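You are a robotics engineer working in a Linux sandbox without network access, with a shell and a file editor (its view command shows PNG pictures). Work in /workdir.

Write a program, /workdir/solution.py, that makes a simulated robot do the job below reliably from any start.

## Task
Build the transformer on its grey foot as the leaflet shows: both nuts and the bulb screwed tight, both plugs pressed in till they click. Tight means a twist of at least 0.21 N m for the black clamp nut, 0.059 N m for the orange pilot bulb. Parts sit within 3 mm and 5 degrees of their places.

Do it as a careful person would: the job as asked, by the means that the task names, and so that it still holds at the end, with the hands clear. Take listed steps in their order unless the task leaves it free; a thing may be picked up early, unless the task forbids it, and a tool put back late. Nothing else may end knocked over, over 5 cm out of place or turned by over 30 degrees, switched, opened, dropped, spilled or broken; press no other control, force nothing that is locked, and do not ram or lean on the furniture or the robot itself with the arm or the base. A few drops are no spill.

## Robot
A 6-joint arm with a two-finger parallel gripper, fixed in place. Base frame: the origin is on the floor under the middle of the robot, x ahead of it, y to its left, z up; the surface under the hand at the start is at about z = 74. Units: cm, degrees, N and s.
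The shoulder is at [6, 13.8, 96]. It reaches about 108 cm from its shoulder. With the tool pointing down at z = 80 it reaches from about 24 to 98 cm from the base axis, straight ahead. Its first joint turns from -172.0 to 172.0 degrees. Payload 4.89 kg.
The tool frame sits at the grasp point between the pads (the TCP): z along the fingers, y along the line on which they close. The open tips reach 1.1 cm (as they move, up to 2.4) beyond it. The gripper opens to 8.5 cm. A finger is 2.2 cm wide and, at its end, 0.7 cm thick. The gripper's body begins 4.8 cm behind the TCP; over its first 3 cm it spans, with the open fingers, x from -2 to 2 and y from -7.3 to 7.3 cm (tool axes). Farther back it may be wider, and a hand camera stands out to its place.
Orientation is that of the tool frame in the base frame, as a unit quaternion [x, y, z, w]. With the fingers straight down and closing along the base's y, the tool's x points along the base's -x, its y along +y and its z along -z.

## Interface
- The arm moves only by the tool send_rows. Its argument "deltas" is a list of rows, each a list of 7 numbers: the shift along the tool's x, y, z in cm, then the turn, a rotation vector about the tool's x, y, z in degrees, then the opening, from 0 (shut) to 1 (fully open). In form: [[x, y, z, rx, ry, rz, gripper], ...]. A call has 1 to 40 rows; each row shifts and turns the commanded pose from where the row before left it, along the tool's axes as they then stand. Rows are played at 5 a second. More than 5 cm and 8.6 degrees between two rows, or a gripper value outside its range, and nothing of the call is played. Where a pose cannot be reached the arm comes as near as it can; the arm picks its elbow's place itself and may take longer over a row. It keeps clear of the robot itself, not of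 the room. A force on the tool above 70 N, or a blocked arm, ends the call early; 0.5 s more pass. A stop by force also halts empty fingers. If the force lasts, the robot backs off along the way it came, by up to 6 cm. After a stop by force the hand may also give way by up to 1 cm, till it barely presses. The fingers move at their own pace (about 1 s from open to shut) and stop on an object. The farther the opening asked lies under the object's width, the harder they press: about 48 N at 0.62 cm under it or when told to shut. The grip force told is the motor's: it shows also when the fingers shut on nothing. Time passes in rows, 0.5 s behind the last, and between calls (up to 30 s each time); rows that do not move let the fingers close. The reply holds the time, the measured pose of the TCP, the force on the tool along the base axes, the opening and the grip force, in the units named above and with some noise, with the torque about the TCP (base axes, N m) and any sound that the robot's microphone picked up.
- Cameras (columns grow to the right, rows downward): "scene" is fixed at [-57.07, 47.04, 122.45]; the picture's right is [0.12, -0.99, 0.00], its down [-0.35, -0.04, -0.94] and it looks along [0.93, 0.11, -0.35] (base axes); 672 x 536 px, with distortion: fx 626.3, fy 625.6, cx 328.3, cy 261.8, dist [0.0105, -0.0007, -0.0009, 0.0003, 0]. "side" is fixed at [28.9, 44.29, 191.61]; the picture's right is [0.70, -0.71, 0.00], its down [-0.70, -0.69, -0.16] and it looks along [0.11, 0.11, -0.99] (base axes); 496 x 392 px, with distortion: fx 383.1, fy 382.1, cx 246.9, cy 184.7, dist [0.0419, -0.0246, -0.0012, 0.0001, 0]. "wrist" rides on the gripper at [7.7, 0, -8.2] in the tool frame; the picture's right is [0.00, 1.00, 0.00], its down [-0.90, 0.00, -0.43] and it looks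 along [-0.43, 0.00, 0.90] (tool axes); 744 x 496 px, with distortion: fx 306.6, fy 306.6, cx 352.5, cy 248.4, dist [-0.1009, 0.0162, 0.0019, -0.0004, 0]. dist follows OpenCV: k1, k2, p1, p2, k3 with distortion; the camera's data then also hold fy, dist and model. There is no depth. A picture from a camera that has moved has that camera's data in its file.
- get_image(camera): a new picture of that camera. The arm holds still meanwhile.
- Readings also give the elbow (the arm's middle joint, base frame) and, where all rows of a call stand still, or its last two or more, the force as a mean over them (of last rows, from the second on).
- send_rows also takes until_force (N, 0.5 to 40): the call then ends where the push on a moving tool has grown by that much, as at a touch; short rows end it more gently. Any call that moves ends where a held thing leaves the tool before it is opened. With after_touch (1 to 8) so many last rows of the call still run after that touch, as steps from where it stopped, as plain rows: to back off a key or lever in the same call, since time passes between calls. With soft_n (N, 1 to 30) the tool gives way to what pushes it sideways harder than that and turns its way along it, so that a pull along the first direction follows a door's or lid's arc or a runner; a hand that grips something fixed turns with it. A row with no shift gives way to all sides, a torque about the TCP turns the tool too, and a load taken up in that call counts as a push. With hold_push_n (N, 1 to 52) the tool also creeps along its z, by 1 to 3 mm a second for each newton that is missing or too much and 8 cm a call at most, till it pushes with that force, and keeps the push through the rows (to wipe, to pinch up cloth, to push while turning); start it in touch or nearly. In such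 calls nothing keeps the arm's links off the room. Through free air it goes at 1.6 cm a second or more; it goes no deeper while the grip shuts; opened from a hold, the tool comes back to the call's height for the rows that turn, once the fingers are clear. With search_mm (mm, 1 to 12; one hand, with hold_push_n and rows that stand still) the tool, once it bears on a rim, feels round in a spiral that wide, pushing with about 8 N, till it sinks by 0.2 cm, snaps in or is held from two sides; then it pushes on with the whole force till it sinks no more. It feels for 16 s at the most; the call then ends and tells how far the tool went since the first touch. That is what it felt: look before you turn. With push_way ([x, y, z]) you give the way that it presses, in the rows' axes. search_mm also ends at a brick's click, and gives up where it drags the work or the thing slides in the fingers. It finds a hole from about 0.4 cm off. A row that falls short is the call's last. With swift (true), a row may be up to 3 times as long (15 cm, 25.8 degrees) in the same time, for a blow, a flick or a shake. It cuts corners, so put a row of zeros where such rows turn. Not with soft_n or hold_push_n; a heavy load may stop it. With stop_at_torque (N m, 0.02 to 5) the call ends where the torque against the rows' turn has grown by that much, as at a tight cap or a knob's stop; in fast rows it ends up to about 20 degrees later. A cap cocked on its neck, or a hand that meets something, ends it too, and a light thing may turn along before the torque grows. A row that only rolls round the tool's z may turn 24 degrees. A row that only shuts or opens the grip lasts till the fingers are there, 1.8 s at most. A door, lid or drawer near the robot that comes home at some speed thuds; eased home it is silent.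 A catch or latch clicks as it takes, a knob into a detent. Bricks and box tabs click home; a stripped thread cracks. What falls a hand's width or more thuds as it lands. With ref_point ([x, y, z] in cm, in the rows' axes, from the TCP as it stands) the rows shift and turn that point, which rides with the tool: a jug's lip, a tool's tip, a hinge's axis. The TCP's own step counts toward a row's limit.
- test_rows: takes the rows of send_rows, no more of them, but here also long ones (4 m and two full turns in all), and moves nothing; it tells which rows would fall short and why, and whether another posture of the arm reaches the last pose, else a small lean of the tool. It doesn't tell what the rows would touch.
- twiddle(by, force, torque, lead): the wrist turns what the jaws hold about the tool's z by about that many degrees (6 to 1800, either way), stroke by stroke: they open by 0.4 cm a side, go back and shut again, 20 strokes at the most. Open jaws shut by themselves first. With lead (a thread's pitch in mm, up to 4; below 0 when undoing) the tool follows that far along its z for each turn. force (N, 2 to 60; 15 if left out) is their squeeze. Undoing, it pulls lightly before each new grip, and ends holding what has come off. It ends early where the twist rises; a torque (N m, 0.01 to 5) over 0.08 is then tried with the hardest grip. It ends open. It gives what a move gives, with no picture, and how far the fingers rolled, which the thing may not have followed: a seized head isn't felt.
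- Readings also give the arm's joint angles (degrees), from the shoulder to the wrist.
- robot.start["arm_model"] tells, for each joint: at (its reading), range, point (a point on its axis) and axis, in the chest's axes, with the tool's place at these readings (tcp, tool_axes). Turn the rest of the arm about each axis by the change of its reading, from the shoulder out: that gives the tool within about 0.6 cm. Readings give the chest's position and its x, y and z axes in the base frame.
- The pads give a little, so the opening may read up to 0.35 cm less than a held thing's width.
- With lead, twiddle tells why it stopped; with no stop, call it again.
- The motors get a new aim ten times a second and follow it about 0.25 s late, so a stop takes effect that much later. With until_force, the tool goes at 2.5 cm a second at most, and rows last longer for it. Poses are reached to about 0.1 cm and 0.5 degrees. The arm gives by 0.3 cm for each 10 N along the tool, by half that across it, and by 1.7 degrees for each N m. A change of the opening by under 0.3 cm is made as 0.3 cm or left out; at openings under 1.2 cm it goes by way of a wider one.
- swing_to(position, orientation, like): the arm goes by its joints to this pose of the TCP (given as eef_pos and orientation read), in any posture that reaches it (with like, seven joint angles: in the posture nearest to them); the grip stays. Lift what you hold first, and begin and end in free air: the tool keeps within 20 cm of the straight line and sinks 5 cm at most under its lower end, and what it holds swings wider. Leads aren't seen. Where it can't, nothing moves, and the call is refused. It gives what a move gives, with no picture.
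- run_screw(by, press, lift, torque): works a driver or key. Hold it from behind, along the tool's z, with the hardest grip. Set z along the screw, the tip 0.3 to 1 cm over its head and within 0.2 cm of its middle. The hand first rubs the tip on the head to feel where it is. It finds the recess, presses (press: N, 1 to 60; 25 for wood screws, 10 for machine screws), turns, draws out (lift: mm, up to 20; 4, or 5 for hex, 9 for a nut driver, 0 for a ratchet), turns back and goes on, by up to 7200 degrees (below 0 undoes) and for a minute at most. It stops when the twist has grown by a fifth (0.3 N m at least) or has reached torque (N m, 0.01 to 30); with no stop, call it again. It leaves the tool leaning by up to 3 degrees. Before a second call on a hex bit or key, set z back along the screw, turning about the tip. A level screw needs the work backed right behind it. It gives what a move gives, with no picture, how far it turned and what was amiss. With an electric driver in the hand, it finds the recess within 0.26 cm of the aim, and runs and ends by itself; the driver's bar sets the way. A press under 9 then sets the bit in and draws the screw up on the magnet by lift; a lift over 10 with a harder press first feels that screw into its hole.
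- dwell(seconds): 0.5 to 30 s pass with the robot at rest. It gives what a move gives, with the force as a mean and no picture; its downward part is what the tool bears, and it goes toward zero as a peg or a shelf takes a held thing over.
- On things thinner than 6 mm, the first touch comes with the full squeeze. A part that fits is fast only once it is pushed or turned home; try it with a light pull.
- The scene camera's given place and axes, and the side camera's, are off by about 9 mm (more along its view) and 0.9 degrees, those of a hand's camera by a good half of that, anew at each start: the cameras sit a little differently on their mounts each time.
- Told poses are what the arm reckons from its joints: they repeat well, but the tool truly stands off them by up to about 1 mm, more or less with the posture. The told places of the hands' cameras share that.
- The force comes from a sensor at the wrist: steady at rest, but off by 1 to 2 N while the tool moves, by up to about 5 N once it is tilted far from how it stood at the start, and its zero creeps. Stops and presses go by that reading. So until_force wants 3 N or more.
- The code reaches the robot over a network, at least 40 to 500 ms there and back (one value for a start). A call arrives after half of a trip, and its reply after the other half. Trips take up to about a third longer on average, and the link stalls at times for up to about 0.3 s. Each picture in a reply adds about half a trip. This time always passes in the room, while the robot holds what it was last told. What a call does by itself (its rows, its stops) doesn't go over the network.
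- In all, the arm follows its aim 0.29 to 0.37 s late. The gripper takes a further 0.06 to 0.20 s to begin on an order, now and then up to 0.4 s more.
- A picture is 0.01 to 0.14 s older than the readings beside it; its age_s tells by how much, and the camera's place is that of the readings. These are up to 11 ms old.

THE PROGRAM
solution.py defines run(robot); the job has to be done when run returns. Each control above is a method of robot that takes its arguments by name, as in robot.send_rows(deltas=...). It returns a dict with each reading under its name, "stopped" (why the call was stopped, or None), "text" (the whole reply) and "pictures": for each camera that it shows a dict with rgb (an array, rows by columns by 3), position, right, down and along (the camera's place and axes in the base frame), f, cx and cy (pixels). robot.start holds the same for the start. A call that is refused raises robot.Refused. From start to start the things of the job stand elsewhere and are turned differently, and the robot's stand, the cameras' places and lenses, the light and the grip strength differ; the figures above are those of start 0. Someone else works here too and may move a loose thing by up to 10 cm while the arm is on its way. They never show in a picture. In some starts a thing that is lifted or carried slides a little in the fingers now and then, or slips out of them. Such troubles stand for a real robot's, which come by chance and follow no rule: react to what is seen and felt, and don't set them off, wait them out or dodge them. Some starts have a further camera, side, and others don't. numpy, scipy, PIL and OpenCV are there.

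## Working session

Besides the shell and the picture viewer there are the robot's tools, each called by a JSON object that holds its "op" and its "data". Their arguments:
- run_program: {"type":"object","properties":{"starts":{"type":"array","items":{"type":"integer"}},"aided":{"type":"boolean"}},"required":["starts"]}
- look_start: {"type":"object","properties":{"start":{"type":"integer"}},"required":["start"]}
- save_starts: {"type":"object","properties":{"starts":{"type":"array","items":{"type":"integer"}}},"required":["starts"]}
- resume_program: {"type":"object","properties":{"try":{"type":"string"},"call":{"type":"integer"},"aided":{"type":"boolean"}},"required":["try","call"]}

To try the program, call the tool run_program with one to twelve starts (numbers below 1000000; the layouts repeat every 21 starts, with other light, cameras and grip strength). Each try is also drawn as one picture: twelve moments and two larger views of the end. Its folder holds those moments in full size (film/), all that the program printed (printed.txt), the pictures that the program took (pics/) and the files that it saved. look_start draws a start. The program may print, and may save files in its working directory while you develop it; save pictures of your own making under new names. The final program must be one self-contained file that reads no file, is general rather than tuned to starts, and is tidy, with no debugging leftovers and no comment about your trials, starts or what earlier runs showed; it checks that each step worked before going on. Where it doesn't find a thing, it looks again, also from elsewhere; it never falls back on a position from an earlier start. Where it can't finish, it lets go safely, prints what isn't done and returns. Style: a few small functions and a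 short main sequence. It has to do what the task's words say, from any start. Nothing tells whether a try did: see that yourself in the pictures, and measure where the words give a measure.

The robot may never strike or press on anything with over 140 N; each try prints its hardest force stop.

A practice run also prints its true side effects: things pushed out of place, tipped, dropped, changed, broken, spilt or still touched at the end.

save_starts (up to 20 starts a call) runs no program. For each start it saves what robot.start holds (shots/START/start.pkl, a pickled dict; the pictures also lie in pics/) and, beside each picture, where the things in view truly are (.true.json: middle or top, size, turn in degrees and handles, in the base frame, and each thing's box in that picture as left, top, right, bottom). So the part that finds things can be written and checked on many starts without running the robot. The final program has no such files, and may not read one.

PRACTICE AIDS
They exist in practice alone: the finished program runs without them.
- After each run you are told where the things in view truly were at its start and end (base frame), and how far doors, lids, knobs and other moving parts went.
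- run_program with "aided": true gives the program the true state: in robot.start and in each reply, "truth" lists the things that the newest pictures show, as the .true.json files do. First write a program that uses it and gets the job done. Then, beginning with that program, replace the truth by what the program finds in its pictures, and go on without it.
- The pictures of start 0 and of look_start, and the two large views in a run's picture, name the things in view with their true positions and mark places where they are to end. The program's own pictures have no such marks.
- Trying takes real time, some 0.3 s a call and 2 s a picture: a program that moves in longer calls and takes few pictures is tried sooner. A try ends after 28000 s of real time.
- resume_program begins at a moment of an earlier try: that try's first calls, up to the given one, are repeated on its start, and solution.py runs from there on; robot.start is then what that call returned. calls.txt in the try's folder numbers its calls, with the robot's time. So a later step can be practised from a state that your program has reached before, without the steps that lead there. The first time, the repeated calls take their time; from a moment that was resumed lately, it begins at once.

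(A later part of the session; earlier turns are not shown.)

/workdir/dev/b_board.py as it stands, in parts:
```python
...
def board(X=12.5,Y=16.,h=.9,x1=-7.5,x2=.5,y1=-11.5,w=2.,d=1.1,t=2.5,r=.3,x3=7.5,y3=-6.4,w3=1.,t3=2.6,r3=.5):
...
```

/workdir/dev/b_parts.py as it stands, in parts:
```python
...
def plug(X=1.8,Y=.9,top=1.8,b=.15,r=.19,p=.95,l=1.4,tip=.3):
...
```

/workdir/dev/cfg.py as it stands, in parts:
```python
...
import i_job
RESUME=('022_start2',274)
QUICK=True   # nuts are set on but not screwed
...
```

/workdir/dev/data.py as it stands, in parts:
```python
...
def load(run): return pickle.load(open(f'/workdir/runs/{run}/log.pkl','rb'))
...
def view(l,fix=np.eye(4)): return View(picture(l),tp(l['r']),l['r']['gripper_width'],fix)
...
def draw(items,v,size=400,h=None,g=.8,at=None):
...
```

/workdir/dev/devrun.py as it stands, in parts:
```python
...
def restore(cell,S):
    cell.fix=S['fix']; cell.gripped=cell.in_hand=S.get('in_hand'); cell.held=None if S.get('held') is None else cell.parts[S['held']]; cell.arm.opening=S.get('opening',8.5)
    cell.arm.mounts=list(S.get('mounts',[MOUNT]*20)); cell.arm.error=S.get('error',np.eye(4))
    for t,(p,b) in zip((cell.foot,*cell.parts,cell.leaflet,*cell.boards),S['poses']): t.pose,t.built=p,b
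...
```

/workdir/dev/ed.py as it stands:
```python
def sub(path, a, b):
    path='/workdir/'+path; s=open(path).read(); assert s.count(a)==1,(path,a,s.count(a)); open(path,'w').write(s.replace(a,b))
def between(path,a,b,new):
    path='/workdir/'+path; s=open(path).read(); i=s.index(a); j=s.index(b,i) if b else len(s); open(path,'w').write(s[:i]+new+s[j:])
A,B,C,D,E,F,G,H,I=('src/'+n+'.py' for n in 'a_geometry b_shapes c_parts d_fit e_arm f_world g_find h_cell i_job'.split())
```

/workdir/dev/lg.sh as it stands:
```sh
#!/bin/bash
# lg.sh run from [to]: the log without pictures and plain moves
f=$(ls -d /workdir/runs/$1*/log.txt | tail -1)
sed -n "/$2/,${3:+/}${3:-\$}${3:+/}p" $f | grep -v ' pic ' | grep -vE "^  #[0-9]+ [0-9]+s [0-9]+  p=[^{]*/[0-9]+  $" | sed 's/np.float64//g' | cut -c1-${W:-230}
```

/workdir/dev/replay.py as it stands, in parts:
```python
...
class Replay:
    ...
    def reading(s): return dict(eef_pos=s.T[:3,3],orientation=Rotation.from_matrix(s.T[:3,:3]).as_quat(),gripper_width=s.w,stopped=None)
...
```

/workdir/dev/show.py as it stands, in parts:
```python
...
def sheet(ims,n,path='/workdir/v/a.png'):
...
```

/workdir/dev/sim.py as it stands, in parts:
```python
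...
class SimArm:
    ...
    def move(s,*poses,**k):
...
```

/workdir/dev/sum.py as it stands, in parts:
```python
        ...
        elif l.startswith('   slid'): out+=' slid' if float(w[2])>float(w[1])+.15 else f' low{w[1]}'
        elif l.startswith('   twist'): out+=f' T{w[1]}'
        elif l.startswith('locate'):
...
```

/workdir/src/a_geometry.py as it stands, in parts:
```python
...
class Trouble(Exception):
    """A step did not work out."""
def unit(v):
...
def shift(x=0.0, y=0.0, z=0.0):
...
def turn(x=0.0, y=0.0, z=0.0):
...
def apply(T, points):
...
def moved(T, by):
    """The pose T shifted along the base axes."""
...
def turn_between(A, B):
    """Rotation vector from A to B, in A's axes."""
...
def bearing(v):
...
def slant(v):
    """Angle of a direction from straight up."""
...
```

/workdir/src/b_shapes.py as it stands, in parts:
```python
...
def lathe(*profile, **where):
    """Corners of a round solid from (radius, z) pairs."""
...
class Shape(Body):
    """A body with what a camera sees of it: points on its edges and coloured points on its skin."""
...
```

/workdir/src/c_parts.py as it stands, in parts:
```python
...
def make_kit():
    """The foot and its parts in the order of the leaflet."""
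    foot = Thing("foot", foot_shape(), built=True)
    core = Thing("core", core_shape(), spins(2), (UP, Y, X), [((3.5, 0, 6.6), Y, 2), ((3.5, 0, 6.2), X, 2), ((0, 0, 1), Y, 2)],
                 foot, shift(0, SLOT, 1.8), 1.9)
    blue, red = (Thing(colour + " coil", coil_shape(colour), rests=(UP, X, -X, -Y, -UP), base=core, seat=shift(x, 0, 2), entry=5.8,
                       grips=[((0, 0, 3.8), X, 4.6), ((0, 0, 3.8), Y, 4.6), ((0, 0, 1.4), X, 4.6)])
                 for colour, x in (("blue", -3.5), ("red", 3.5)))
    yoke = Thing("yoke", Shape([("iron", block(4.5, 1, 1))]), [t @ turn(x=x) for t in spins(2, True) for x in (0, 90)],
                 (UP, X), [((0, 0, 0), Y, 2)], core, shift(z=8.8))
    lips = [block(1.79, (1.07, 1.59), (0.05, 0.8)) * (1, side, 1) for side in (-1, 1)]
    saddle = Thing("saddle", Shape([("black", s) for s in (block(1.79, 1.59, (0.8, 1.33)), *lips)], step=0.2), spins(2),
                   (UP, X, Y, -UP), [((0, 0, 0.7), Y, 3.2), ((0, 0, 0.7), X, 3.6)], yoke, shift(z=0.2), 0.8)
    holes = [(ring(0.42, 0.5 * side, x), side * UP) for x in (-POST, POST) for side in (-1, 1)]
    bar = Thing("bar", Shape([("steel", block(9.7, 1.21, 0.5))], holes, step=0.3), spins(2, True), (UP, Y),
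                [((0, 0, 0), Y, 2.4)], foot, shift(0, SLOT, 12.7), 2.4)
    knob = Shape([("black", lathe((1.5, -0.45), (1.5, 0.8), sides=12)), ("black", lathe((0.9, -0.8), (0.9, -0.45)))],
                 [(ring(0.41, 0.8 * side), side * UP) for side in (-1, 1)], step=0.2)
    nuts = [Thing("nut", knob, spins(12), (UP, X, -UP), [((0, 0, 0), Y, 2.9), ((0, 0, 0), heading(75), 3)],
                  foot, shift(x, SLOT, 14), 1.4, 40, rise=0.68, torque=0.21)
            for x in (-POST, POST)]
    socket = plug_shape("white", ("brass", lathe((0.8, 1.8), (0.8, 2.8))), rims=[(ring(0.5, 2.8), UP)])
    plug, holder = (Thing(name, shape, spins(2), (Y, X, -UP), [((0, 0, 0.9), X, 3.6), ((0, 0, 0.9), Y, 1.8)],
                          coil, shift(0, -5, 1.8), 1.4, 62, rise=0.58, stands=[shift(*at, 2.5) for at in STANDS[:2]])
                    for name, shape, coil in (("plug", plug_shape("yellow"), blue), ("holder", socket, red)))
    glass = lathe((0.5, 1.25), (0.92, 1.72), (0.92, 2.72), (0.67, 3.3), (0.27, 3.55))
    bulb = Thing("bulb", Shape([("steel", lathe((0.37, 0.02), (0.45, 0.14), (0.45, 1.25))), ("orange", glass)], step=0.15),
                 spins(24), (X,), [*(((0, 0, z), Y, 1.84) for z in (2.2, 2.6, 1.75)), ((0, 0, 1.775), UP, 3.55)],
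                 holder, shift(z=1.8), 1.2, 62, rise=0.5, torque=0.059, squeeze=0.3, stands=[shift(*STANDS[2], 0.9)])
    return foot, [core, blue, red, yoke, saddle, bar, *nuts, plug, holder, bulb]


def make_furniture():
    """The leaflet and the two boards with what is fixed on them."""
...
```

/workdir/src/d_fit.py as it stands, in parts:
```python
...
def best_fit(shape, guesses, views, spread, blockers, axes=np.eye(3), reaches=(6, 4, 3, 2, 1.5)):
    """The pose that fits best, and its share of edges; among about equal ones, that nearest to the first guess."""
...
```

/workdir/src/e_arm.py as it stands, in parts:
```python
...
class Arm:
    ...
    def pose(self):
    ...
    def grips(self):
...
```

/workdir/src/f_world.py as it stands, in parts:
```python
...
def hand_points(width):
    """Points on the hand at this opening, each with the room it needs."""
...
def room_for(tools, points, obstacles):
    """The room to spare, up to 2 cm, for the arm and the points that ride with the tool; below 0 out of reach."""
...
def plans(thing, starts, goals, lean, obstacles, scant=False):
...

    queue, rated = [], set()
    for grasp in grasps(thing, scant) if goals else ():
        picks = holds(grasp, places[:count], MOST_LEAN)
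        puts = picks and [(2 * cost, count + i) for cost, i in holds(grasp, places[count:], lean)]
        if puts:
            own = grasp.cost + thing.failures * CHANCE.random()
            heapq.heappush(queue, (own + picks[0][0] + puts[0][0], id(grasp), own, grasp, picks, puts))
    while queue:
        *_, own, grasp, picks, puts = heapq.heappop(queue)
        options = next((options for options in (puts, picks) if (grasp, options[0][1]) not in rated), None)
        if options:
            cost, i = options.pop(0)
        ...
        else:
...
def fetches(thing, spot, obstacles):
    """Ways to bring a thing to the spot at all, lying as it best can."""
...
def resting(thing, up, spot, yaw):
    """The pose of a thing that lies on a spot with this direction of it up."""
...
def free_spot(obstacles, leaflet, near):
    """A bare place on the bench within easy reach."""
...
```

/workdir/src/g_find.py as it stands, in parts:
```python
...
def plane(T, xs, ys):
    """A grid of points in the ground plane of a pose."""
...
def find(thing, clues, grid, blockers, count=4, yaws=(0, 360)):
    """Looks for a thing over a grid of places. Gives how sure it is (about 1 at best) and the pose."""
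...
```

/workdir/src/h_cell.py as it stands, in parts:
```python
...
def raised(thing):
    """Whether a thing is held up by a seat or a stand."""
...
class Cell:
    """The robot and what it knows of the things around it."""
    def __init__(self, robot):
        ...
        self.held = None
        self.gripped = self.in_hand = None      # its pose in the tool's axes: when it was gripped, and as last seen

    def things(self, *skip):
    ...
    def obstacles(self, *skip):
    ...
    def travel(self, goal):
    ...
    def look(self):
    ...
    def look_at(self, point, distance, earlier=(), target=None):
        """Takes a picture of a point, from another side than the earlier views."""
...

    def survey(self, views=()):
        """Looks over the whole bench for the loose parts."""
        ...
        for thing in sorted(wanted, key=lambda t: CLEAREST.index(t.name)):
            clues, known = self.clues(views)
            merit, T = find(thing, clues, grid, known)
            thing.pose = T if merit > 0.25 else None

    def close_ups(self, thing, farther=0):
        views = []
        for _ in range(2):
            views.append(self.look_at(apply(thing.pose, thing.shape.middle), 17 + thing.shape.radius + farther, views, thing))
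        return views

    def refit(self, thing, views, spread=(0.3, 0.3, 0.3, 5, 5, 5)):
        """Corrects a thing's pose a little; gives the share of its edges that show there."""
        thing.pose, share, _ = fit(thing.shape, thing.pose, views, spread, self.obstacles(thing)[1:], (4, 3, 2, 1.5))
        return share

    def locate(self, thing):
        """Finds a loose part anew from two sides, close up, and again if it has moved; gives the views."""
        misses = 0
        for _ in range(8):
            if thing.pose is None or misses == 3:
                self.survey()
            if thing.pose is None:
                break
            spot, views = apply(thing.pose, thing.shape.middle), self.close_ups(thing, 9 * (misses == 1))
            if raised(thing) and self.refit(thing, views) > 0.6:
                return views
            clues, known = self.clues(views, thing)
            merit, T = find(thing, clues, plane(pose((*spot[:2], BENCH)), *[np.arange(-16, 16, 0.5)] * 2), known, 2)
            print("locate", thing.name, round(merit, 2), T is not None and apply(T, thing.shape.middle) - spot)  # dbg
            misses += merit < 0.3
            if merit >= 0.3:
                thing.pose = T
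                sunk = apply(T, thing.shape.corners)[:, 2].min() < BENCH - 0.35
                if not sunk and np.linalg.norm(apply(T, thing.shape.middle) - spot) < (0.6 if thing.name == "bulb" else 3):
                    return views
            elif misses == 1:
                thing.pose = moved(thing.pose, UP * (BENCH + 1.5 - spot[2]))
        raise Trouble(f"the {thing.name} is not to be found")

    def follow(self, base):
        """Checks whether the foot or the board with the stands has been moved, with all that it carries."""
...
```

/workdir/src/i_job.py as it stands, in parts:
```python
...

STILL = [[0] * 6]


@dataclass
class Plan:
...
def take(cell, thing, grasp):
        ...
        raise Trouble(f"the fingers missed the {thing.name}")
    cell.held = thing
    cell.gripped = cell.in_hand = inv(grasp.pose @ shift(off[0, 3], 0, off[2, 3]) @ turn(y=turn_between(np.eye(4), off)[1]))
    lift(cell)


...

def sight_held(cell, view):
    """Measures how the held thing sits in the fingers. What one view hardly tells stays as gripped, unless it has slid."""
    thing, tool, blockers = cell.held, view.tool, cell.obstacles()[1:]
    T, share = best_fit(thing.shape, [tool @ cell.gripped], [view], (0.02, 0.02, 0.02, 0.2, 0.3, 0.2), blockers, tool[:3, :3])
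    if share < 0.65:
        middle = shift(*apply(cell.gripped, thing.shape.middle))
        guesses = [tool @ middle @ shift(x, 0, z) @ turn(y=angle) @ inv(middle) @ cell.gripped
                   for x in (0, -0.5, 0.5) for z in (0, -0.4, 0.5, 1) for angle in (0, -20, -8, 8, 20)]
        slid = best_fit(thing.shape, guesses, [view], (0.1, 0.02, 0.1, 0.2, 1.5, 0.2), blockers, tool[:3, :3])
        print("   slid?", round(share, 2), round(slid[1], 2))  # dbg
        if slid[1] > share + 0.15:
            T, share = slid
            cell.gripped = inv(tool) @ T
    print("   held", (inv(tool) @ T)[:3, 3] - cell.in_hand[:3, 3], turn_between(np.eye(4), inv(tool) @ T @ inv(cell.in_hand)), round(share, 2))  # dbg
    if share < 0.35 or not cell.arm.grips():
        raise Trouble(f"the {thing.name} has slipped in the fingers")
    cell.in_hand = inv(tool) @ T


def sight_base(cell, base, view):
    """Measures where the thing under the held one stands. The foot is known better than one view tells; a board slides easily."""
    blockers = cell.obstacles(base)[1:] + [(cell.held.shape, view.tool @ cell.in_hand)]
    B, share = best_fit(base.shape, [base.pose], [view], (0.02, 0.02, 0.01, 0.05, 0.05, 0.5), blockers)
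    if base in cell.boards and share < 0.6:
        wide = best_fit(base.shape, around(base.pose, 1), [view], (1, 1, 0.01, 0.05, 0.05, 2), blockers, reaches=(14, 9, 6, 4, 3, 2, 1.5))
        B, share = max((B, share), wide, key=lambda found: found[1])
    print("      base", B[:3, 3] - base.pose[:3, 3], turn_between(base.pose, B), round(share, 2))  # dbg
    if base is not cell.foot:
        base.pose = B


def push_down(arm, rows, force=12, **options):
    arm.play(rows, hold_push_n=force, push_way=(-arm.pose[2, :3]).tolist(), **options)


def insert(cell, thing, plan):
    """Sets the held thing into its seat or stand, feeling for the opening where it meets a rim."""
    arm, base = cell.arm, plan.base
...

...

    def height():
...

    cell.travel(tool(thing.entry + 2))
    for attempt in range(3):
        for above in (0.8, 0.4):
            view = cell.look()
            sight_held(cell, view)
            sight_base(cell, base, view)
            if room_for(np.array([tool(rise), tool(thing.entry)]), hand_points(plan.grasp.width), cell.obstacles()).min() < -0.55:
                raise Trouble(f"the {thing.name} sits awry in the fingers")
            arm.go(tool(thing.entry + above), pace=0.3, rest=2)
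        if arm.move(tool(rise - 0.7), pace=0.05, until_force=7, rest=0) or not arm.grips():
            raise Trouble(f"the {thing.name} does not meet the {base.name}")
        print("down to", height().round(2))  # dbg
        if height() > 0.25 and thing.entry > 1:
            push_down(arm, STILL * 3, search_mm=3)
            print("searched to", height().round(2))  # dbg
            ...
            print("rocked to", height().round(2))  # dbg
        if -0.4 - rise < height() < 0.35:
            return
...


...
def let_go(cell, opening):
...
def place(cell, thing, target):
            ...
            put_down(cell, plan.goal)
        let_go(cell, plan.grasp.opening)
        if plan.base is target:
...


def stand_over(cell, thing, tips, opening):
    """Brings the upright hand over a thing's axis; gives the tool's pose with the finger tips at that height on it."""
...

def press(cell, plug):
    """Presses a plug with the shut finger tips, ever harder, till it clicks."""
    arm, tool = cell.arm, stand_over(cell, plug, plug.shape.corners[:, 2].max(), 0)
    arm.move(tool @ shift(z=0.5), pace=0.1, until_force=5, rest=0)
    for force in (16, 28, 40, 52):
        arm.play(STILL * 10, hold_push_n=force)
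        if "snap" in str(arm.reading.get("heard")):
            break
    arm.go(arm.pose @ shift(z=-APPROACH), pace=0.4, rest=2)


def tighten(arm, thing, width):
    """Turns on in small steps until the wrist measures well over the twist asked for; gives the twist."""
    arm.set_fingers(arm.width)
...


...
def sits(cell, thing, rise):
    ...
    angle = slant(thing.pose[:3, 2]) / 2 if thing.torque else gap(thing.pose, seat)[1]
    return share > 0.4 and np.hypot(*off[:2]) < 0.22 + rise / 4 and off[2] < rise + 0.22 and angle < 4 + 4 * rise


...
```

View /workdir/v/a.png

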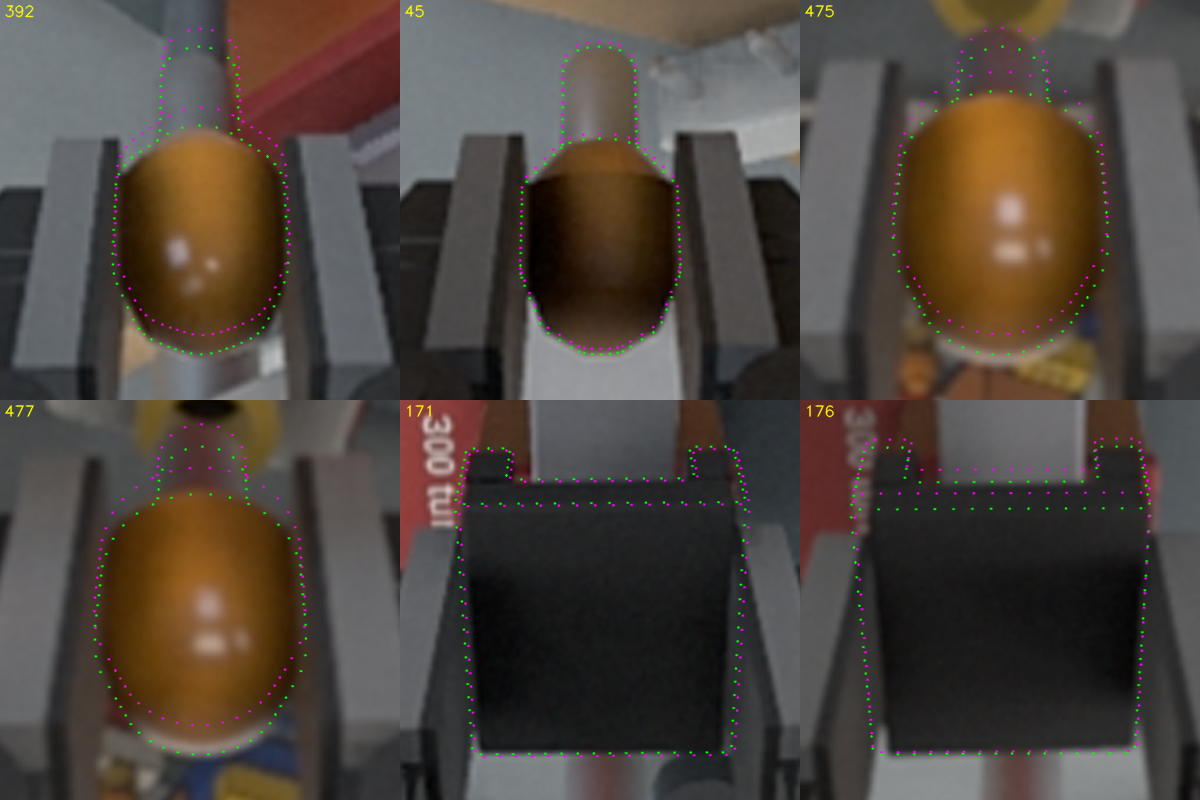

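```bash
cd /workdir/dev && python - <<'EOF'
import json,glob
for f in sorted(glob.glob('/workdir/shots/[0-2]/pics/*wrist*.true.json'))[:3]+sorted(glob.glob('/workdir/shots/[0-2]/pics/*scene*.true.json'))[:3]:
    d=json.load(open(f)); d=d if isinstance(d,list) else d.get('things',d)
    for t in d:
        if 'pilot' in t['name'] or 'saddle' in t['name']: print({k:t[k] for k in t if k!='box'})
EOF
cat > t.py <<'EOF'
from data import *
def pics(run,ns):
    D=load(run); S=list(D['states'].values()); fix=S[-1]['fix']
    return [view(min((l for l in D['log'] if l['cam']=='wrist'),key=lambda l:abs(l['n']-n)),fix) for n in ns],[s for n,s in D['states'].items() if n<ns[0]][-1]
def sphere(r,z,n): return [(r*np.cos(a),z+r*np.sin(a)) for a in np.radians(np.linspace(0,80,n))]
models={'old':lathe((0.5, 1.25), (0.92, 1.72), (0.92, 2.72), (0.67, 3.3), (0.27, 3.55)),
 'a':lathe((0.46,1.25),(0.905,1.7),*sphere(.905,2.7,4)),'b':lathe((0.46,1.25),(0.905,1.7),*sphere(.905,2.6,4)),'c':lathe((0.46,1.25),(0.89,1.7),*sphere(.89,2.7,4))}
ims=[]
for run,ns in (('024_start4',(381,383,386)),('024_start5',(464,466,469))):
    V,S=pics(run,ns); board=S['poses'][-1][0]; T0=board@shift(7.5,-6,.9); bs=make_furniture()[2].shape
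    for k,g in models.items():
        sh=Shape([("steel", lathe((0.37, 0.02), (0.45, 0.14), (0.45, 1.25))), ("orange", g)], step=0.15)
        T,s,_=fit(sh,T0,V,(.3,.3,.3,5,5,5),[(bs,board)],(4,3,2,1.5,1.5))
        print(run,k,(inv(T0)@T)[:3,3],apply(inv(T0)@T,(0,0,2.2)),round(slant(T[:3,2]),1),round(s,2))
        if k=='a': ims+=[draw([(sh,T),(sh,T0)],v) for v in V]
sheet(ims,3)
EOF
OMP_NUM_THREADS=1 python t.py
```

```text
{'name': 'rubber saddle', 'centre': [36.9, 89.8, 74.7], 'size': [3.6, 3.2, 1.4], 'yaw': -58.0, 'tilt': 0, 'foot_top_z': [74.0, 75.4]}
{'name': 'orange pilot bulb', 'centre': [63.7, 15.1, 75.8], 'size': [1.8, 1.8, 3.6], 'yaw': -14.0, 'tilt': 90, 'foot_top_z': [74.9, 76.7]}
{'name': 'rubber saddle', 'centre': [43.5, 40.2, 74.7], 'size': [3.6, 3.2, 1.4], 'yaw': -67.0, 'tilt': 0, 'foot_top_z': [74.0, 75.4]}
{'name': 'orange pilot bulb', 'centre': [61.3, -51.3, 75.8], 'size': [1.8, 1.8, 3.6], 'yaw': 129.0, 'tilt': 90, 'foot_top_z': [74.7, 76.9]}
{'name': 'rubber saddle', 'centre': [28.4, 55.2, 74.7], 'size': [3.6, 3.2, 1.4], 'yaw': -26.0, 'tilt': 0, 'foot_top_z': [74.0, 75.4]}
{'name': 'orange pilot bulb', 'centre': [87.2, -4.6, 75.8], 'size': [1.8, 1.8, 3.6], 'yaw': 36.0, 'tilt': 90, 'foot_top_z': [74.7, 76.9]}
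{'name': 'rubber saddle', 'centre': [36.9, 89.8, 74.7], 'size': [3.6, 3.2, 1.4], 'yaw': -58.0, 'tilt': 0, 'foot_top_z': [74.0, 75.4]}
{'name': 'orange pilot bulb', 'centre': [63.7, 15.1, 75.8], 'size': [1.8, 1.8, 3.6], 'yaw': -14.0, 'tilt': 90, 'foot_top_z': [74.9, 76.7]}
{'name': 'rubber saddle', 'centre': [43.5, 40.2, 74.7], 'size': [3.6, 3.2, 1.4], 'yaw': -67.0, 'tilt': 0, 'foot_top_z': [74.0, 75.4]}
{'name': 'orange pilot bulb', 'centre': [61.3, -51.3, 75.8], 'size': [1.8, 1.8, 3.6], 'yaw': 129.0, 'tilt': 90, 'foot_top_z': [74.7, 76.9]}
{'name': 'rubber saddle', 'centre': [28.4, 55.2, 74.7], 'size': [3.6, 3.2, 1.4], 'yaw': -26.0, 'tilt': 0, 'foot_top_z': [74.0, 75.4]}
{'name': 'orange pilot bulb', 'centre': [87.2, -4.6, 75.8], 'size': [1.8, 1.8, 3.6], 'yaw': 36.0, 'tilt': 90, 'foot_top_z': [74.7, 76.9]}
024_start4 old [0.02 0.07 0.01] [-0.05 -0.08  2.2 ] 4.2 0.75
024_start4 a [-0.13 -0.01 -0.09] [-0.06 -0.09  2.1 ] 2.9 0.76
024_start4 b [-0.15  0.02  0.07] [-0.06 -0.09  2.27] 3.7 0.85
024_start4 c [0.14 0.11 0.05] [-0.03 -0.08  2.23] 6.6 0.84
024_start5 old [ 0.05  0.34 -0.05] [-0.05  0.06  2.13] 7.8 0.9
024_start5 a [-0.03  0.41 -0.06] [-0.04  0.05  2.11] 9.5 0.88
024_start5 b [-0.12  0.31 -0.04] [-0.04  0.05  2.15] 7.2 0.87
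024_start5 c [-0.1   0.35 -0.09] [-0.03  0.07  2.09] 7.7 0.83
```

View /workdir/v/a.png

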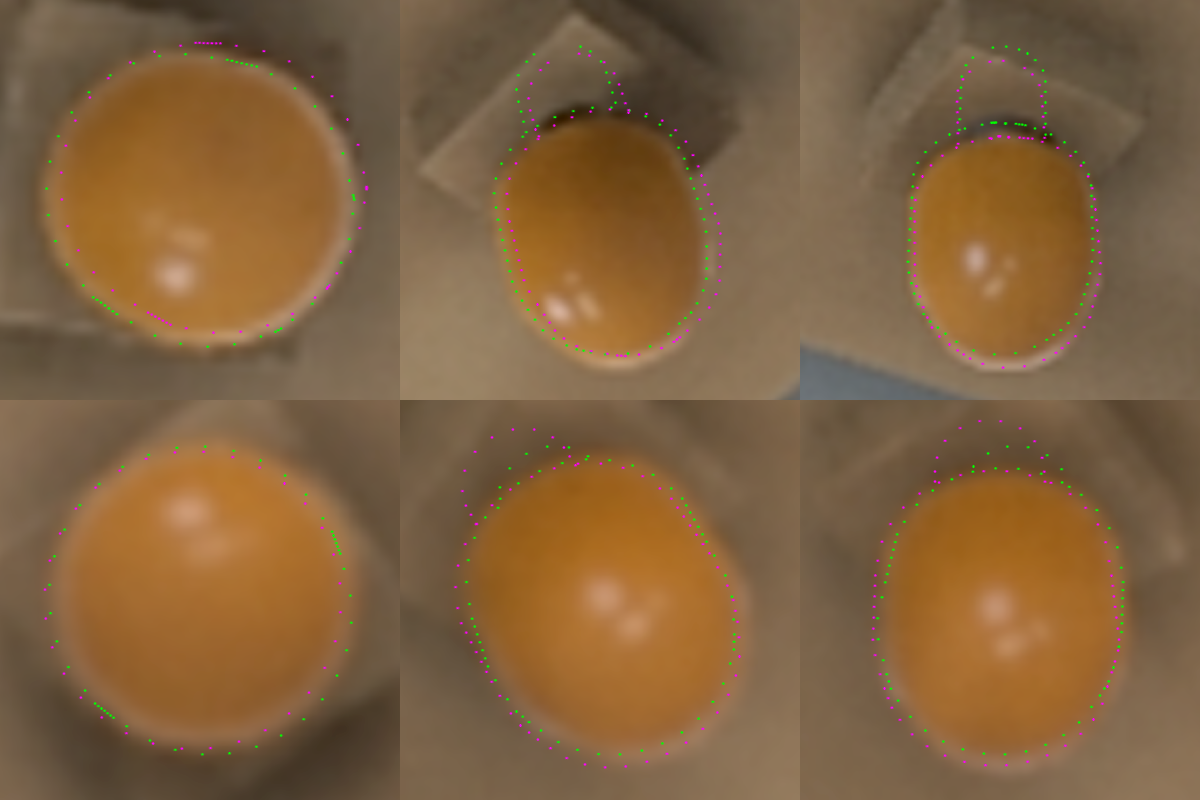

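```bash
cd /workdir/dev && python - <<'EOF'
from ed import *
sub(C,'foot, shift(0, SLOT, 1.8), 1.9)','foot, shift(0, SLOT, 1.8), 1.95)')
sub(C,'yoke, shift(z=0.2), 0.8)','yoke, shift(z=0.2), 0.75)')
sub(C,'holder, shift(z=1.8), 1.2, 62','holder, shift(z=1.8), 1.03, 62')
sub(C,'lathe((0.5, 1.25), (0.92, 1.72), (0.92, 2.72), (0.67, 3.3), (0.27, 3.55))','lathe((0.48, 1.25), (0.905, 1.71), (0.905, 2.7), (0.67, 3.29), (0.27, 3.55))')
sub(H,'''        self.gripped = self.in_hand = None      # its pose in the tool's axes: when it was gripped, and as last seen
''','''        self.gripped = self.in_hand = None      # its pose in the tool's axes: as it looks in pictures, and as it is taken to be
        self.felt = np.zeros(3)                 # what a touch has added to that
''')
sub(H,'''        thing.pose, share, _ = fit(thing.shape, thing.pose, views, spread, self.obstacles(thing)[1:], (4, 3, 2, 1.5))
''','''        if thing.name == "bulb" and slant(thing.pose[:3, 2]) < 15:      # little but its glass shows, which tells no tilt
            x, y, z = apply(thing.pose, 2.2 * UP) - 2.2 * UP
            parked = z < BENCH + 1.5
            thing.pose = shift(x, y, BENCH + thing.stands[0][2, 3] if parked else z) @ turn(z=bearing(thing.pose[:3, 0]))
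            spread = np.minimum(spread, (1, 1, 0.001 if parked else 1, 0.01, 0.01, 0.01))
        thing.pose, share, _ = fit(thing.shape, thing.pose, views, spread, self.obstacles(thing)[1:], (4, 3, 2, 1.5))
''')
sub(I,'''    cell.held = thing
''','''    cell.held, cell.felt = thing, np.zeros(3)
''')
between(I,'def sight_held','def sight_base','''def sight_held(cell, view):
    """Measures how the held thing sits in the fingers; tells whether it seems to have slid."""
    thing, tool, blockers, slid = cell.held, view.tool, cell.obstacles()[1:], False
    T, share = best_fit(thing.shape, [tool @ cell.gripped], [view], (0.02, 0.02, 0.02, 0.2, 0.3, 0.2), blockers, tool[:3, :3])
    if share < 0.65:
        middle = shift(*apply(cell.gripped, thing.shape.middle))
        guesses = [tool @ middle @ shift(x, 0, z) @ turn(y=angle) @ inv(middle) @ cell.gripped
                   for x in (0, -0.5, 0.5) for z in (0, -0.4, 0.5, 1) for angle in (0, -20, -8, 8, 20)]
        wide = best_fit(thing.shape, guesses, [view], (0.1, 0.02, 0.1, 0.2, 1.5, 0.2), blockers, tool[:3, :3])
        print("   slid?", round(share, 2), round(wide[1], 2))  # dbg
        if wide[1] > share + 0.15:
            (T, share), slid = wide, True
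            cell.gripped, cell.felt = inv(tool) @ T, np.zeros(3)
    print("   held", (inv(tool) @ T)[:3, 3] + cell.felt - cell.in_hand[:3, 3], turn_between(np.eye(4), inv(tool) @ T @ inv(cell.in_hand)), round(share, 2))  # dbg
    if share < 0.35 or not cell.arm.grips():
        raise Trouble(f"the {thing.name} has slipped in the fingers")
    cell.in_hand = moved(inv(tool) @ T, cell.felt)
    return slid


def feel_held(cell, rim, sideways):
    """One view hardly tells how far along the line of sight the held thing is; a touch on the rim beside its seat does."""
    arm, thing = cell.arm, cell.held
    tools = np.array([moved(rim, side * 0.65 * sideways) for side in (-1, 1)])
    tool = tools[room_for(tools, hand_points(round(arm.width, 1)), cell.obstacles()).argmax()]
    arm.go(moved(tool, 1.3 * UP), pace=0.3, rest=2)
    if arm.move(moved(tool, -UP), pace=0.025, until_force=4, rest=0) or not arm.grips():
        raise Trouble(f"the {thing.name} does not touch where it should")
    sight, up = unit(apply(cell.in_hand, thing.shape.middle) - MOUNT[:3, 3]), arm.pose[2, :3]
    way = 16 * (sight @ up) * sight + up
    step = way / (way @ up) * (tool[2, 3] - arm.pose[2, 3])
    print("   felt", step)  # dbg
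    cell.felt, cell.in_hand = cell.felt + step, moved(cell.in_hand, step)
    arm.go(moved(arm.pose, 0.8 * UP), pace=0.3, rest=0)


''')
between(I,'    cell.travel(tool(thing.entry + 2))','        if arm.move(tool(rise - 0.7)','''    cell.travel(tool(thing.entry + 2))
    for attempt in range(3):
        for above in (0.8, 0.4):
            view = cell.look()
            slid = sight_held(cell, view)
            sight_base(cell, base, view)
            if room_for(np.array([tool(rise), tool(thing.entry)]), hand_points(plan.grasp.width + LOOSE), cell.obstacles()).min() < -0.6:
                raise Trouble(f"the {thing.name} sits awry in the fingers")
            if slid or thing.name == "bulb" and above > 0.5:
                feel_held(cell, tool(thing.entry), base.pose[:3, 1])
            arm.go(tool(thing.entry + above), pace=0.3, rest=2)
''')
sub(I,'''        if height() > 0.25 and thing.entry > 1:
            push_down(arm, STILL * 3, search_mm=3)''','''        if height() > 0.2 and thing.entry > 1:
            push_down(arm, STILL * 3, search_mm=3 + attempt)''')
sub(I,'if -0.4 - rise < height() < 0.35:','if -0.4 - rise < height() < 0.3:')
sub(I,'let_go(cell, plan.grasp.opening)','let_go(cell, plan.grasp.width + LOOSE)')
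sub(I,'STILL = [[0] * 6]\n','STILL = [[0] * 6]\nLOOSE = 0.8     # how much wider than a thing the fingers open to let it go\n')
sub(I,'return share > 0.4 and np.hypot','return share > 0.58 and np.hypot')
sub('dev/devrun.py',"cell.held=None if","cell.felt=np.zeros(3); cell.held=None if")
sub('dev/sum.py',"        elif l.startswith('   twist')","        elif l.startswith('   felt'): out+=' f'+re.findall(r'-?\\d+\\.\\d*',l)[2]\n        elif l.startswith('   twist')")
sub('dev/cfg.py',"('022_start2',274)","('024_start4',379)")
EOF
cd .. && python -c "
import sys; sys.path.insert(0,'src'); import i_job"
```

```text
(no output)
```

{"op": "resume_program", "data": {"try": "runs/024_start4", "call": 379}}

```text
start 4: the program ran to its end; ended at 874 s after 41 calls; force stops 1, the hardest at 70 N; side effects: none; picture: runs/025_start4/film.png
truly, at the start (base frame, cm): transformer foot middle [48.0, 57.8, 81.3], turned 0.0 degrees; iron core middle [15.4, 44.5, 78.8], turned 119.0 degrees; blue coil middle [27.5, 57.8, 77.1], turned -165.0 degrees; red coil middle [84.9, 66.9, 77.5], turned -153.0 degrees; iron yoke middle [3.7, 51.8, 75.9], turned 158.0 degrees; rubber saddle middle [34.4, 40.7, 74.7], turned -115.0 degrees; clamp bar middle [10.5, 70.5, 76.2], turned 9.0 degrees; black clamp nut middle [49.7, 44.7, 74.8], turned 156.0 degrees; black clamp nut middle [64.4, 61.6, 74.8], turned 54.0 degrees; yellow link plug middle [65.5, 52.8, 74.9], turned 95.0 degrees; white bulb holder middle [94.5, 56.0, 75.8], turned 158.0 degrees; orange pilot bulb middle [70.6, 54.4, 75.8], turned 72.0 degrees
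truly, at the end (base frame, cm): transformer foot middle [48.0, 57.8, 81.3], turned 0.0 degrees; iron core middle [48.0, 58.8, 79.7], turned 0.0 degrees; blue coil middle [44.5, 56.8, 80.4], turned 0.0 degrees; red coil middle [51.5, 56.8, 80.4], turned -1.0 degrees; iron yoke middle [48.0, 58.8, 84.6], turned 0.0 degrees; rubber saddle middle [48.0, 58.8, 85.5], turned -180.0 degrees; clamp bar middle [48.0, 58.8, 86.7], turned 0.0 degrees; black clamp nut middle [56.2, 58.8, 88.8], turned 136.0 degrees; black clamp nut middle [39.8, 58.8, 88.8], turned 38.0 degrees; yellow link plug middle [44.5, 53.7, 79.8], turned 180.0 degrees; white bulb holder middle [51.5, 53.8, 80.3], turned 179.0 degrees; orange pilot bulb middle [51.5, 53.8, 83.2], turned -145.0 degrees; transformer leaflet middle [48.0, 83.1, 87.3], turned 0.0 degrees; right transformer parts board middle [82.8, 55.6, 75.2], turned 3.0 degrees; left transformer parts board middle [12.3, 58.6, 74.8], turned 9.0 degrees
```

```bash
cd /workdir && dev/lg.sh 025_start4 "== bulb" | cut -c1-260; grep -n "70 N\|force on" runs/024_start4/log.txt | head -3 | cut -c1-250; grep -B6 -A3 -m1 "the hardest at 70" runs/024_start4/log.txt | cut -c1-200
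```

```text
== bulb 379 t=0
  #380 724s 11  p=90.11 45.88 85.02 F=0.2 -1.1 0.2 M=0.10 0.00 0.03 w=0.0/41 q3=22.9/22.9  
  #382 727s 8  p=88.29 50.03 85.82 F=0.2 -1.2 -0.2 M=0.14 0.05 0.06 w=0.0/41 q3=16.7/16.5  
  #384 731s 2  p=88.30 50.02 85.82 F=0.2 -1.0 -0.2 M=0.14 0.02 0.07 w=3.48/0 q3=16.7/16.6  
take bulb shift [0.01 0.  ] [0.81 0.68] lean 22.0 grasp [-0.5   0.    3.81] [0. 1. 0.] [ 0.38  0.   -0.92] 3.4 holder
  #388 738s 3 until_force=8 p=90.15 49.66 78.70 F=0.3 -1.6 -0.0 M=0.23 0.03 0.11 w=3.48/0 q3=34.1/34.3  
  #389 739s 2  p=90.15 49.66 78.70 F=0.3 -1.7 -0.1 M=0.21 0.08 0.12 w=1.8/18 q3=34.1/34.3  
  #390 741s 4  p=90.17 49.60 82.27 F=0.2 -1.7 -0.4 M=0.22 0.03 0.10 w=1.8/18 q3=33.5/33.5  
   slid? 0.62 0.74
   held [-0.01 -0.02 -0.  ] [-0.04 -0.03  0.02] 0.62
      base [-0.03 -0.01 -0.01] [ 0.   -0.01  0.16] 0.94
  #394 750s 21 until_force=4 p=51.15 52.79 86.22 F=0.5 -1.3 0.0 M=0.18 0.06 0.09 w=1.76/18 stopped in row 17: touch 
   felt [ 0.08  0.   -0.13]
   slid? 0.63 0.77
   held [ 0.   -0.02  0.  ] [ 0.05 -0.01 -0.02] 0.63
      base [-0.    0.01 -0.  ] [ 0.   -0.    0.19] 0.94
  #399 756s 7 until_force=7 p=51.21 53.59 86.21 F=0.4 -1.6 0.1 M=0.21 0.03 0.10 w=1.76/18 stopped in row 5: touch 
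down to 0.51
  #400 774s 3 hold_push_n=12 search_mm=3 p=51.11 53.60 85.60 F=-0.1 -2.9 7.8 M=0.14 0.03 0.10 w=1.72/16  {'the tool went since the first touch': [-0.1, 0.0, -0.61]}
searched to -0.11
sits bulb [-0.02  0.05  0.56] [ 0.67 -0.13  0.37] 0.85
  #410 789s 3 until_force=8 p=51.44 53.86 86.19 F=-0.1 -0.4 0.5 M=0.04 0.00 0.03 w=3.04/0  
  #411 862s twiddle by=1080 force=20 torque=0.07965 lead=1.2 p=51.45 53.81 85.72 F=0.2 -0.1 0.4 M=-0.02 0.01 0.02 w=2.64/0 the twist at the wrist rose to the torque asked for {'fingers rolled': 1031.0, 'strokes': 8}
   twist 0.11 2
sits bulb [-0.01 -0.1   0.02] [ 0.67 -0.13  0.37] 0.83
== end 420 t=191
431:  #326 613s 10 hold_push_n=28 p=44.38 53.68 83.71 F=-2.5 -3.5 23.2 M=0.00 -0.07 0.02 w=0.0/36 stopped in row 5: the force on the tool passed its limit at 70 N (the readings are from after the stop) {'heard': 'snap', 'stops so far': '1, the hardes
432:  #327 615s 5  p=44.34 53.65 88.70 F=-0.4 -0.3 0.2 M=0.00 -0.02 0.00 w=0.0/36  {'stops so far': '1, the hardest at 70 N'}
434:  #329 620s 17  p=43.48 53.36 89.89 F=0.0 -0.2 0.0 M=0.05 0.00 0.01 w=0.0/36  {'stops so far': '1, the hardest at 70 N'}
  #320 603s 2  p=41.56 51.58 89.34 F=0.6 -1.4 -0.4 M=0.19 0.06 0.06 w=0.0/36  
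  #321 605s 10  p=44.40 53.62 88.38 F=-0.6 -0.6 0.3 M=0.03 -0.07 0.02 w=0.0/36  
  #322 pic 107 plug
  #323 607s 3  p=44.35 53.62 86.41 F=0.2 -0.3 0.3 M=0.09 0.01 0.02 w=0.0/36  
  #324 609s 6 until_force=5 p=44.36 53.65 84.25 F=-0.2 -0.2 1.1 M=0.01 -0.04 0.02 w=0.0/37 stopped in row 6: touch 
  #325 612s 10 hold_push_n=16 p=44.41 53.67 84.17 F=-1.4 -2.3 14.1 M=-0.04 0.02 0.02 w=0.0/41  
  #326 613s 10 hold_push_n=28 p=44.38 53.68 83.71 F=-2.5 -3.5 23.2 M=0.00 -0.07 0.02 w=0.0/36 stopped in row 5: the force on the tool passed its limit at 70 N (the readings are from after the stop) {'
  #327 615s 5  p=44.34 53.65 88.70 F=-0.4 -0.3 0.2 M=0.00 -0.02 0.00 w=0.0/36  {'stops so far': '1, the hardest at 70 N'}
  #328 pic 108 plug
  #329 620s 17  p=43.48 53.36 89.89 F=0.0 -0.2 0.0 M=0.05 0.00 0.01 w=0.0/36  {'stops so far': '1, the hardest at 70 N'}
```

```bash
cd /workdir/dev && python - <<'EOF'
from ed import *
between(I,'def press(','def tighten','''def press(cell, plug):
    """Presses a plug with the shut finger tips, ever harder, till it clicks. The arm's give turns depth into force."""
    arm, tool = cell.arm, stand_over(cell, plug, plug.shape.corners[:, 2].max(), 0)
    arm.move(tool @ shift(z=0.5), pace=0.1, until_force=5, rest=0)
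    touch = arm.pose
    for depth in (1.1, 1.5, 1.9, 2.3):
        arm.move(touch @ shift(z=depth), touch, pace=0.04)
        if "snap" in str(arm.reading.get("heard")):
            break
    arm.go(touch @ shift(z=-APPROACH), pace=0.4, rest=2)


''')
between(H,'    def locate(self','    def follow(','''    def locate(self, thing):
        """Finds a loose part anew from two sides, close up, and again if it has moved; gives the views."""
        misses = 0
        for _ in range(8):
            if thing.pose is None or misses == 3:
                self.survey()
            if thing.pose is None:
                break
            spot, views = apply(thing.pose, thing.shape.middle), self.close_ups(thing, 9 * (misses == 1))
            if raised(thing) and self.refit(thing, views) > 0.6:
                return views
            grid = plane(pose((*spot[:2], BENCH)), *[np.arange(-16, 16, 0.5)] * 2)
            merit, T = self.seek(thing, views, grid, 2)
            print("locate", thing.name, round(merit, 2), T is not None and apply(T, thing.shape.middle) - spot)  # dbg
            if merit < 0.3:
                misses, thing.pose = misses + 1, resting(thing, thing.rests[0], np.r_[spot[:2], BENCH], 0)
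                continue
            thing.pose, sunk = T, apply(T, thing.shape.corners)[:, 2].min() < BENCH - 0.35
            if not sunk and np.linalg.norm(apply(T, thing.shape.middle) - spot) < (0.6 if thing.name == "bulb" else 3):
                return views
        raise Trouble(f"the {thing.name} is not to be found")

''')
sub(H,'''    def survey(self, views=()):''','''    def seek(self, thing, views, grid, count):
        """Looks for a loose part beside the known things, or else on the foot; gives how sure it is, and the pose."""
        clues, known = self.clues(views, thing)
        found = find(thing, clues, grid, known, count)
        if found[0] < 0.3:
            merit, T = find(thing, self.clues(views, thing, self.foot)[0], grid + 1.8 * UP, self.obstacles(thing), count)
            found = (merit, T) if merit > 0.45 else found
        return found

    def survey(self, views=()):''')
sub(H,'''            clues, known = self.clues(views)
            merit, T = find(thing, clues, grid, known)
''','''            merit, T = self.seek(thing, views, grid, 4)
''')
EOF
cat > t.py <<'EOF'
from data import *
D=load('024_start4'); S=D['states'][379]
from devrun import restore
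cell=Cell(Fake); restore(cell,S); th=cell.parts[-1]; th.pose=None
L=[l for l in D['log'] if l['cam']=='wrist']
grid=plane(pose((51.6,53.9,BENCH)),*[np.arange(-16,16,.5)]*2)
for ns in ((422,424),(426,428),(430,432),(450,452),(434,436,438,440,442,444,446,448)):
    V=[view(l,cell.fix) for l in L if l['n'] in ns]; t=time.time()
    m,T=cell.seek(th,V,grid,2); print(ns,len(V),round(m,2),T is not None and apply(T,th.shape.middle),round(time.time()-t,1))
    if m>.4: best=T
from i_job import *
th.pose=best; obs=cell.obstacles(th); spot=free_spot(obs,cell.leaflet.pose,best[:3,3])
print(len(list(itertools.islice(fetches(th,spot,obs),1))))
EOF
OMP_NUM_THREADS=1 python t.py
```

```text
Still running in the background as job /tmp/bash_jobs.1000/5214313f5935 (pid 6912).
```

```bash
cat /tmp/bash_jobs.1000/5214313f5935/stdout; kill -- -$(cat /tmp/bash_jobs.1000/5214313f5935/pid); cd /workdir/dev; sed -i '/^th.pose=best/,$d' t.py; echo 'pickle.dump(best,open("/tmp/best.pkl","wb"))' >> t.py; OMP_NUM_THREADS=1 timeout 200 python -u t.py
```

```text
(422, 424) 2 0.13 [52.96 63.82 75.35] 0.8
(426, 428) 2 0.15 [39.96 63.92 74.64] 0.6
(430, 432) 2 0.73 [54.98 57.39 76.4 ] 1.0
(450, 452) 2 0.1 [50.63 63.82 75.35] 1.0
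(434, 436, 438, 440, 442, 444, 446, 448) 8 0.09 [41.03 63.84 75.44] 2.1
```

```bash
cd /workdir/dev && python - <<'EOF'
from ed import *
sub(F,'    while queue:\n','    while queue and len(rated) < 4000:\n')
sub(H,'''    def close_ups(self, thing, farther=0):
        views = []
        for _ in range(2):
            views.append(self.look_at(apply(thing.pose, thing.shape.middle), 17 + thing.shape.radius + farther, views, thing))
        return views
''','''    def close_ups(self, thing, farther=0, earlier=()):
        views = list(earlier)
        for _ in range(2):
            views.append(self.look_at(apply(thing.pose, thing.shape.middle), 17 + thing.shape.radius + farther, views, thing))
        return views[-2:]
''')
sub(H,'''        misses = 0
        for _ in range(8):''','''        misses, vain = 0, []
        for _ in range(8):''')
sub(H,'self.close_ups(thing, 9 * (misses == 1))','self.close_ups(thing, 9 * (misses == 1), vain[-4:])')
sub(H,'''                misses, thing.pose = misses + 1, resting(''','''                misses, vain, thing.pose = misses + 1, vain + views, resting(''')
EOF
OMP_NUM_THREADS=1 timeout 500 python sim.py 2 16 17
```

```text
L2 |park B2/0c1.0(20s) S60/30c0.7 |core 0/0 |blue 1/0 |red  9/0 |yoke 0/0 |sadd 6/0 |bar 18/0 |nut 0/0 |nut B45/45c2.8(25s)q14 0/0 |plug 45/45c3.0 |hold 27/45c3.0 |bulb 15/15
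L16 |park S51/38c1.4 |core 0/0 |blue 0/0 |red  B38/38q20 0/0 |yoke 1/0 |sadd 2/0 |bar 1/0 |nut 38/38c0.8 |nut 12/7 |plug 53/38c1.5 |hold B15/0(5s) 45/45c1.5 |bulb 8/8
L17 |park S36/52c1.5(15s) |core B37/52c1.1 0/0 |blue B7/8(8s) 0/0 |red  0/0 |yoke 7/0 |sadd 2/0 |bar 3/0 |nut 29/37c3.1q15 |nut B53/52c3.1(4s)q16 0/0 |plug 45/45c1.5 |hold B1/0(7s) 45/45c1.5 |bulb 0/0
```

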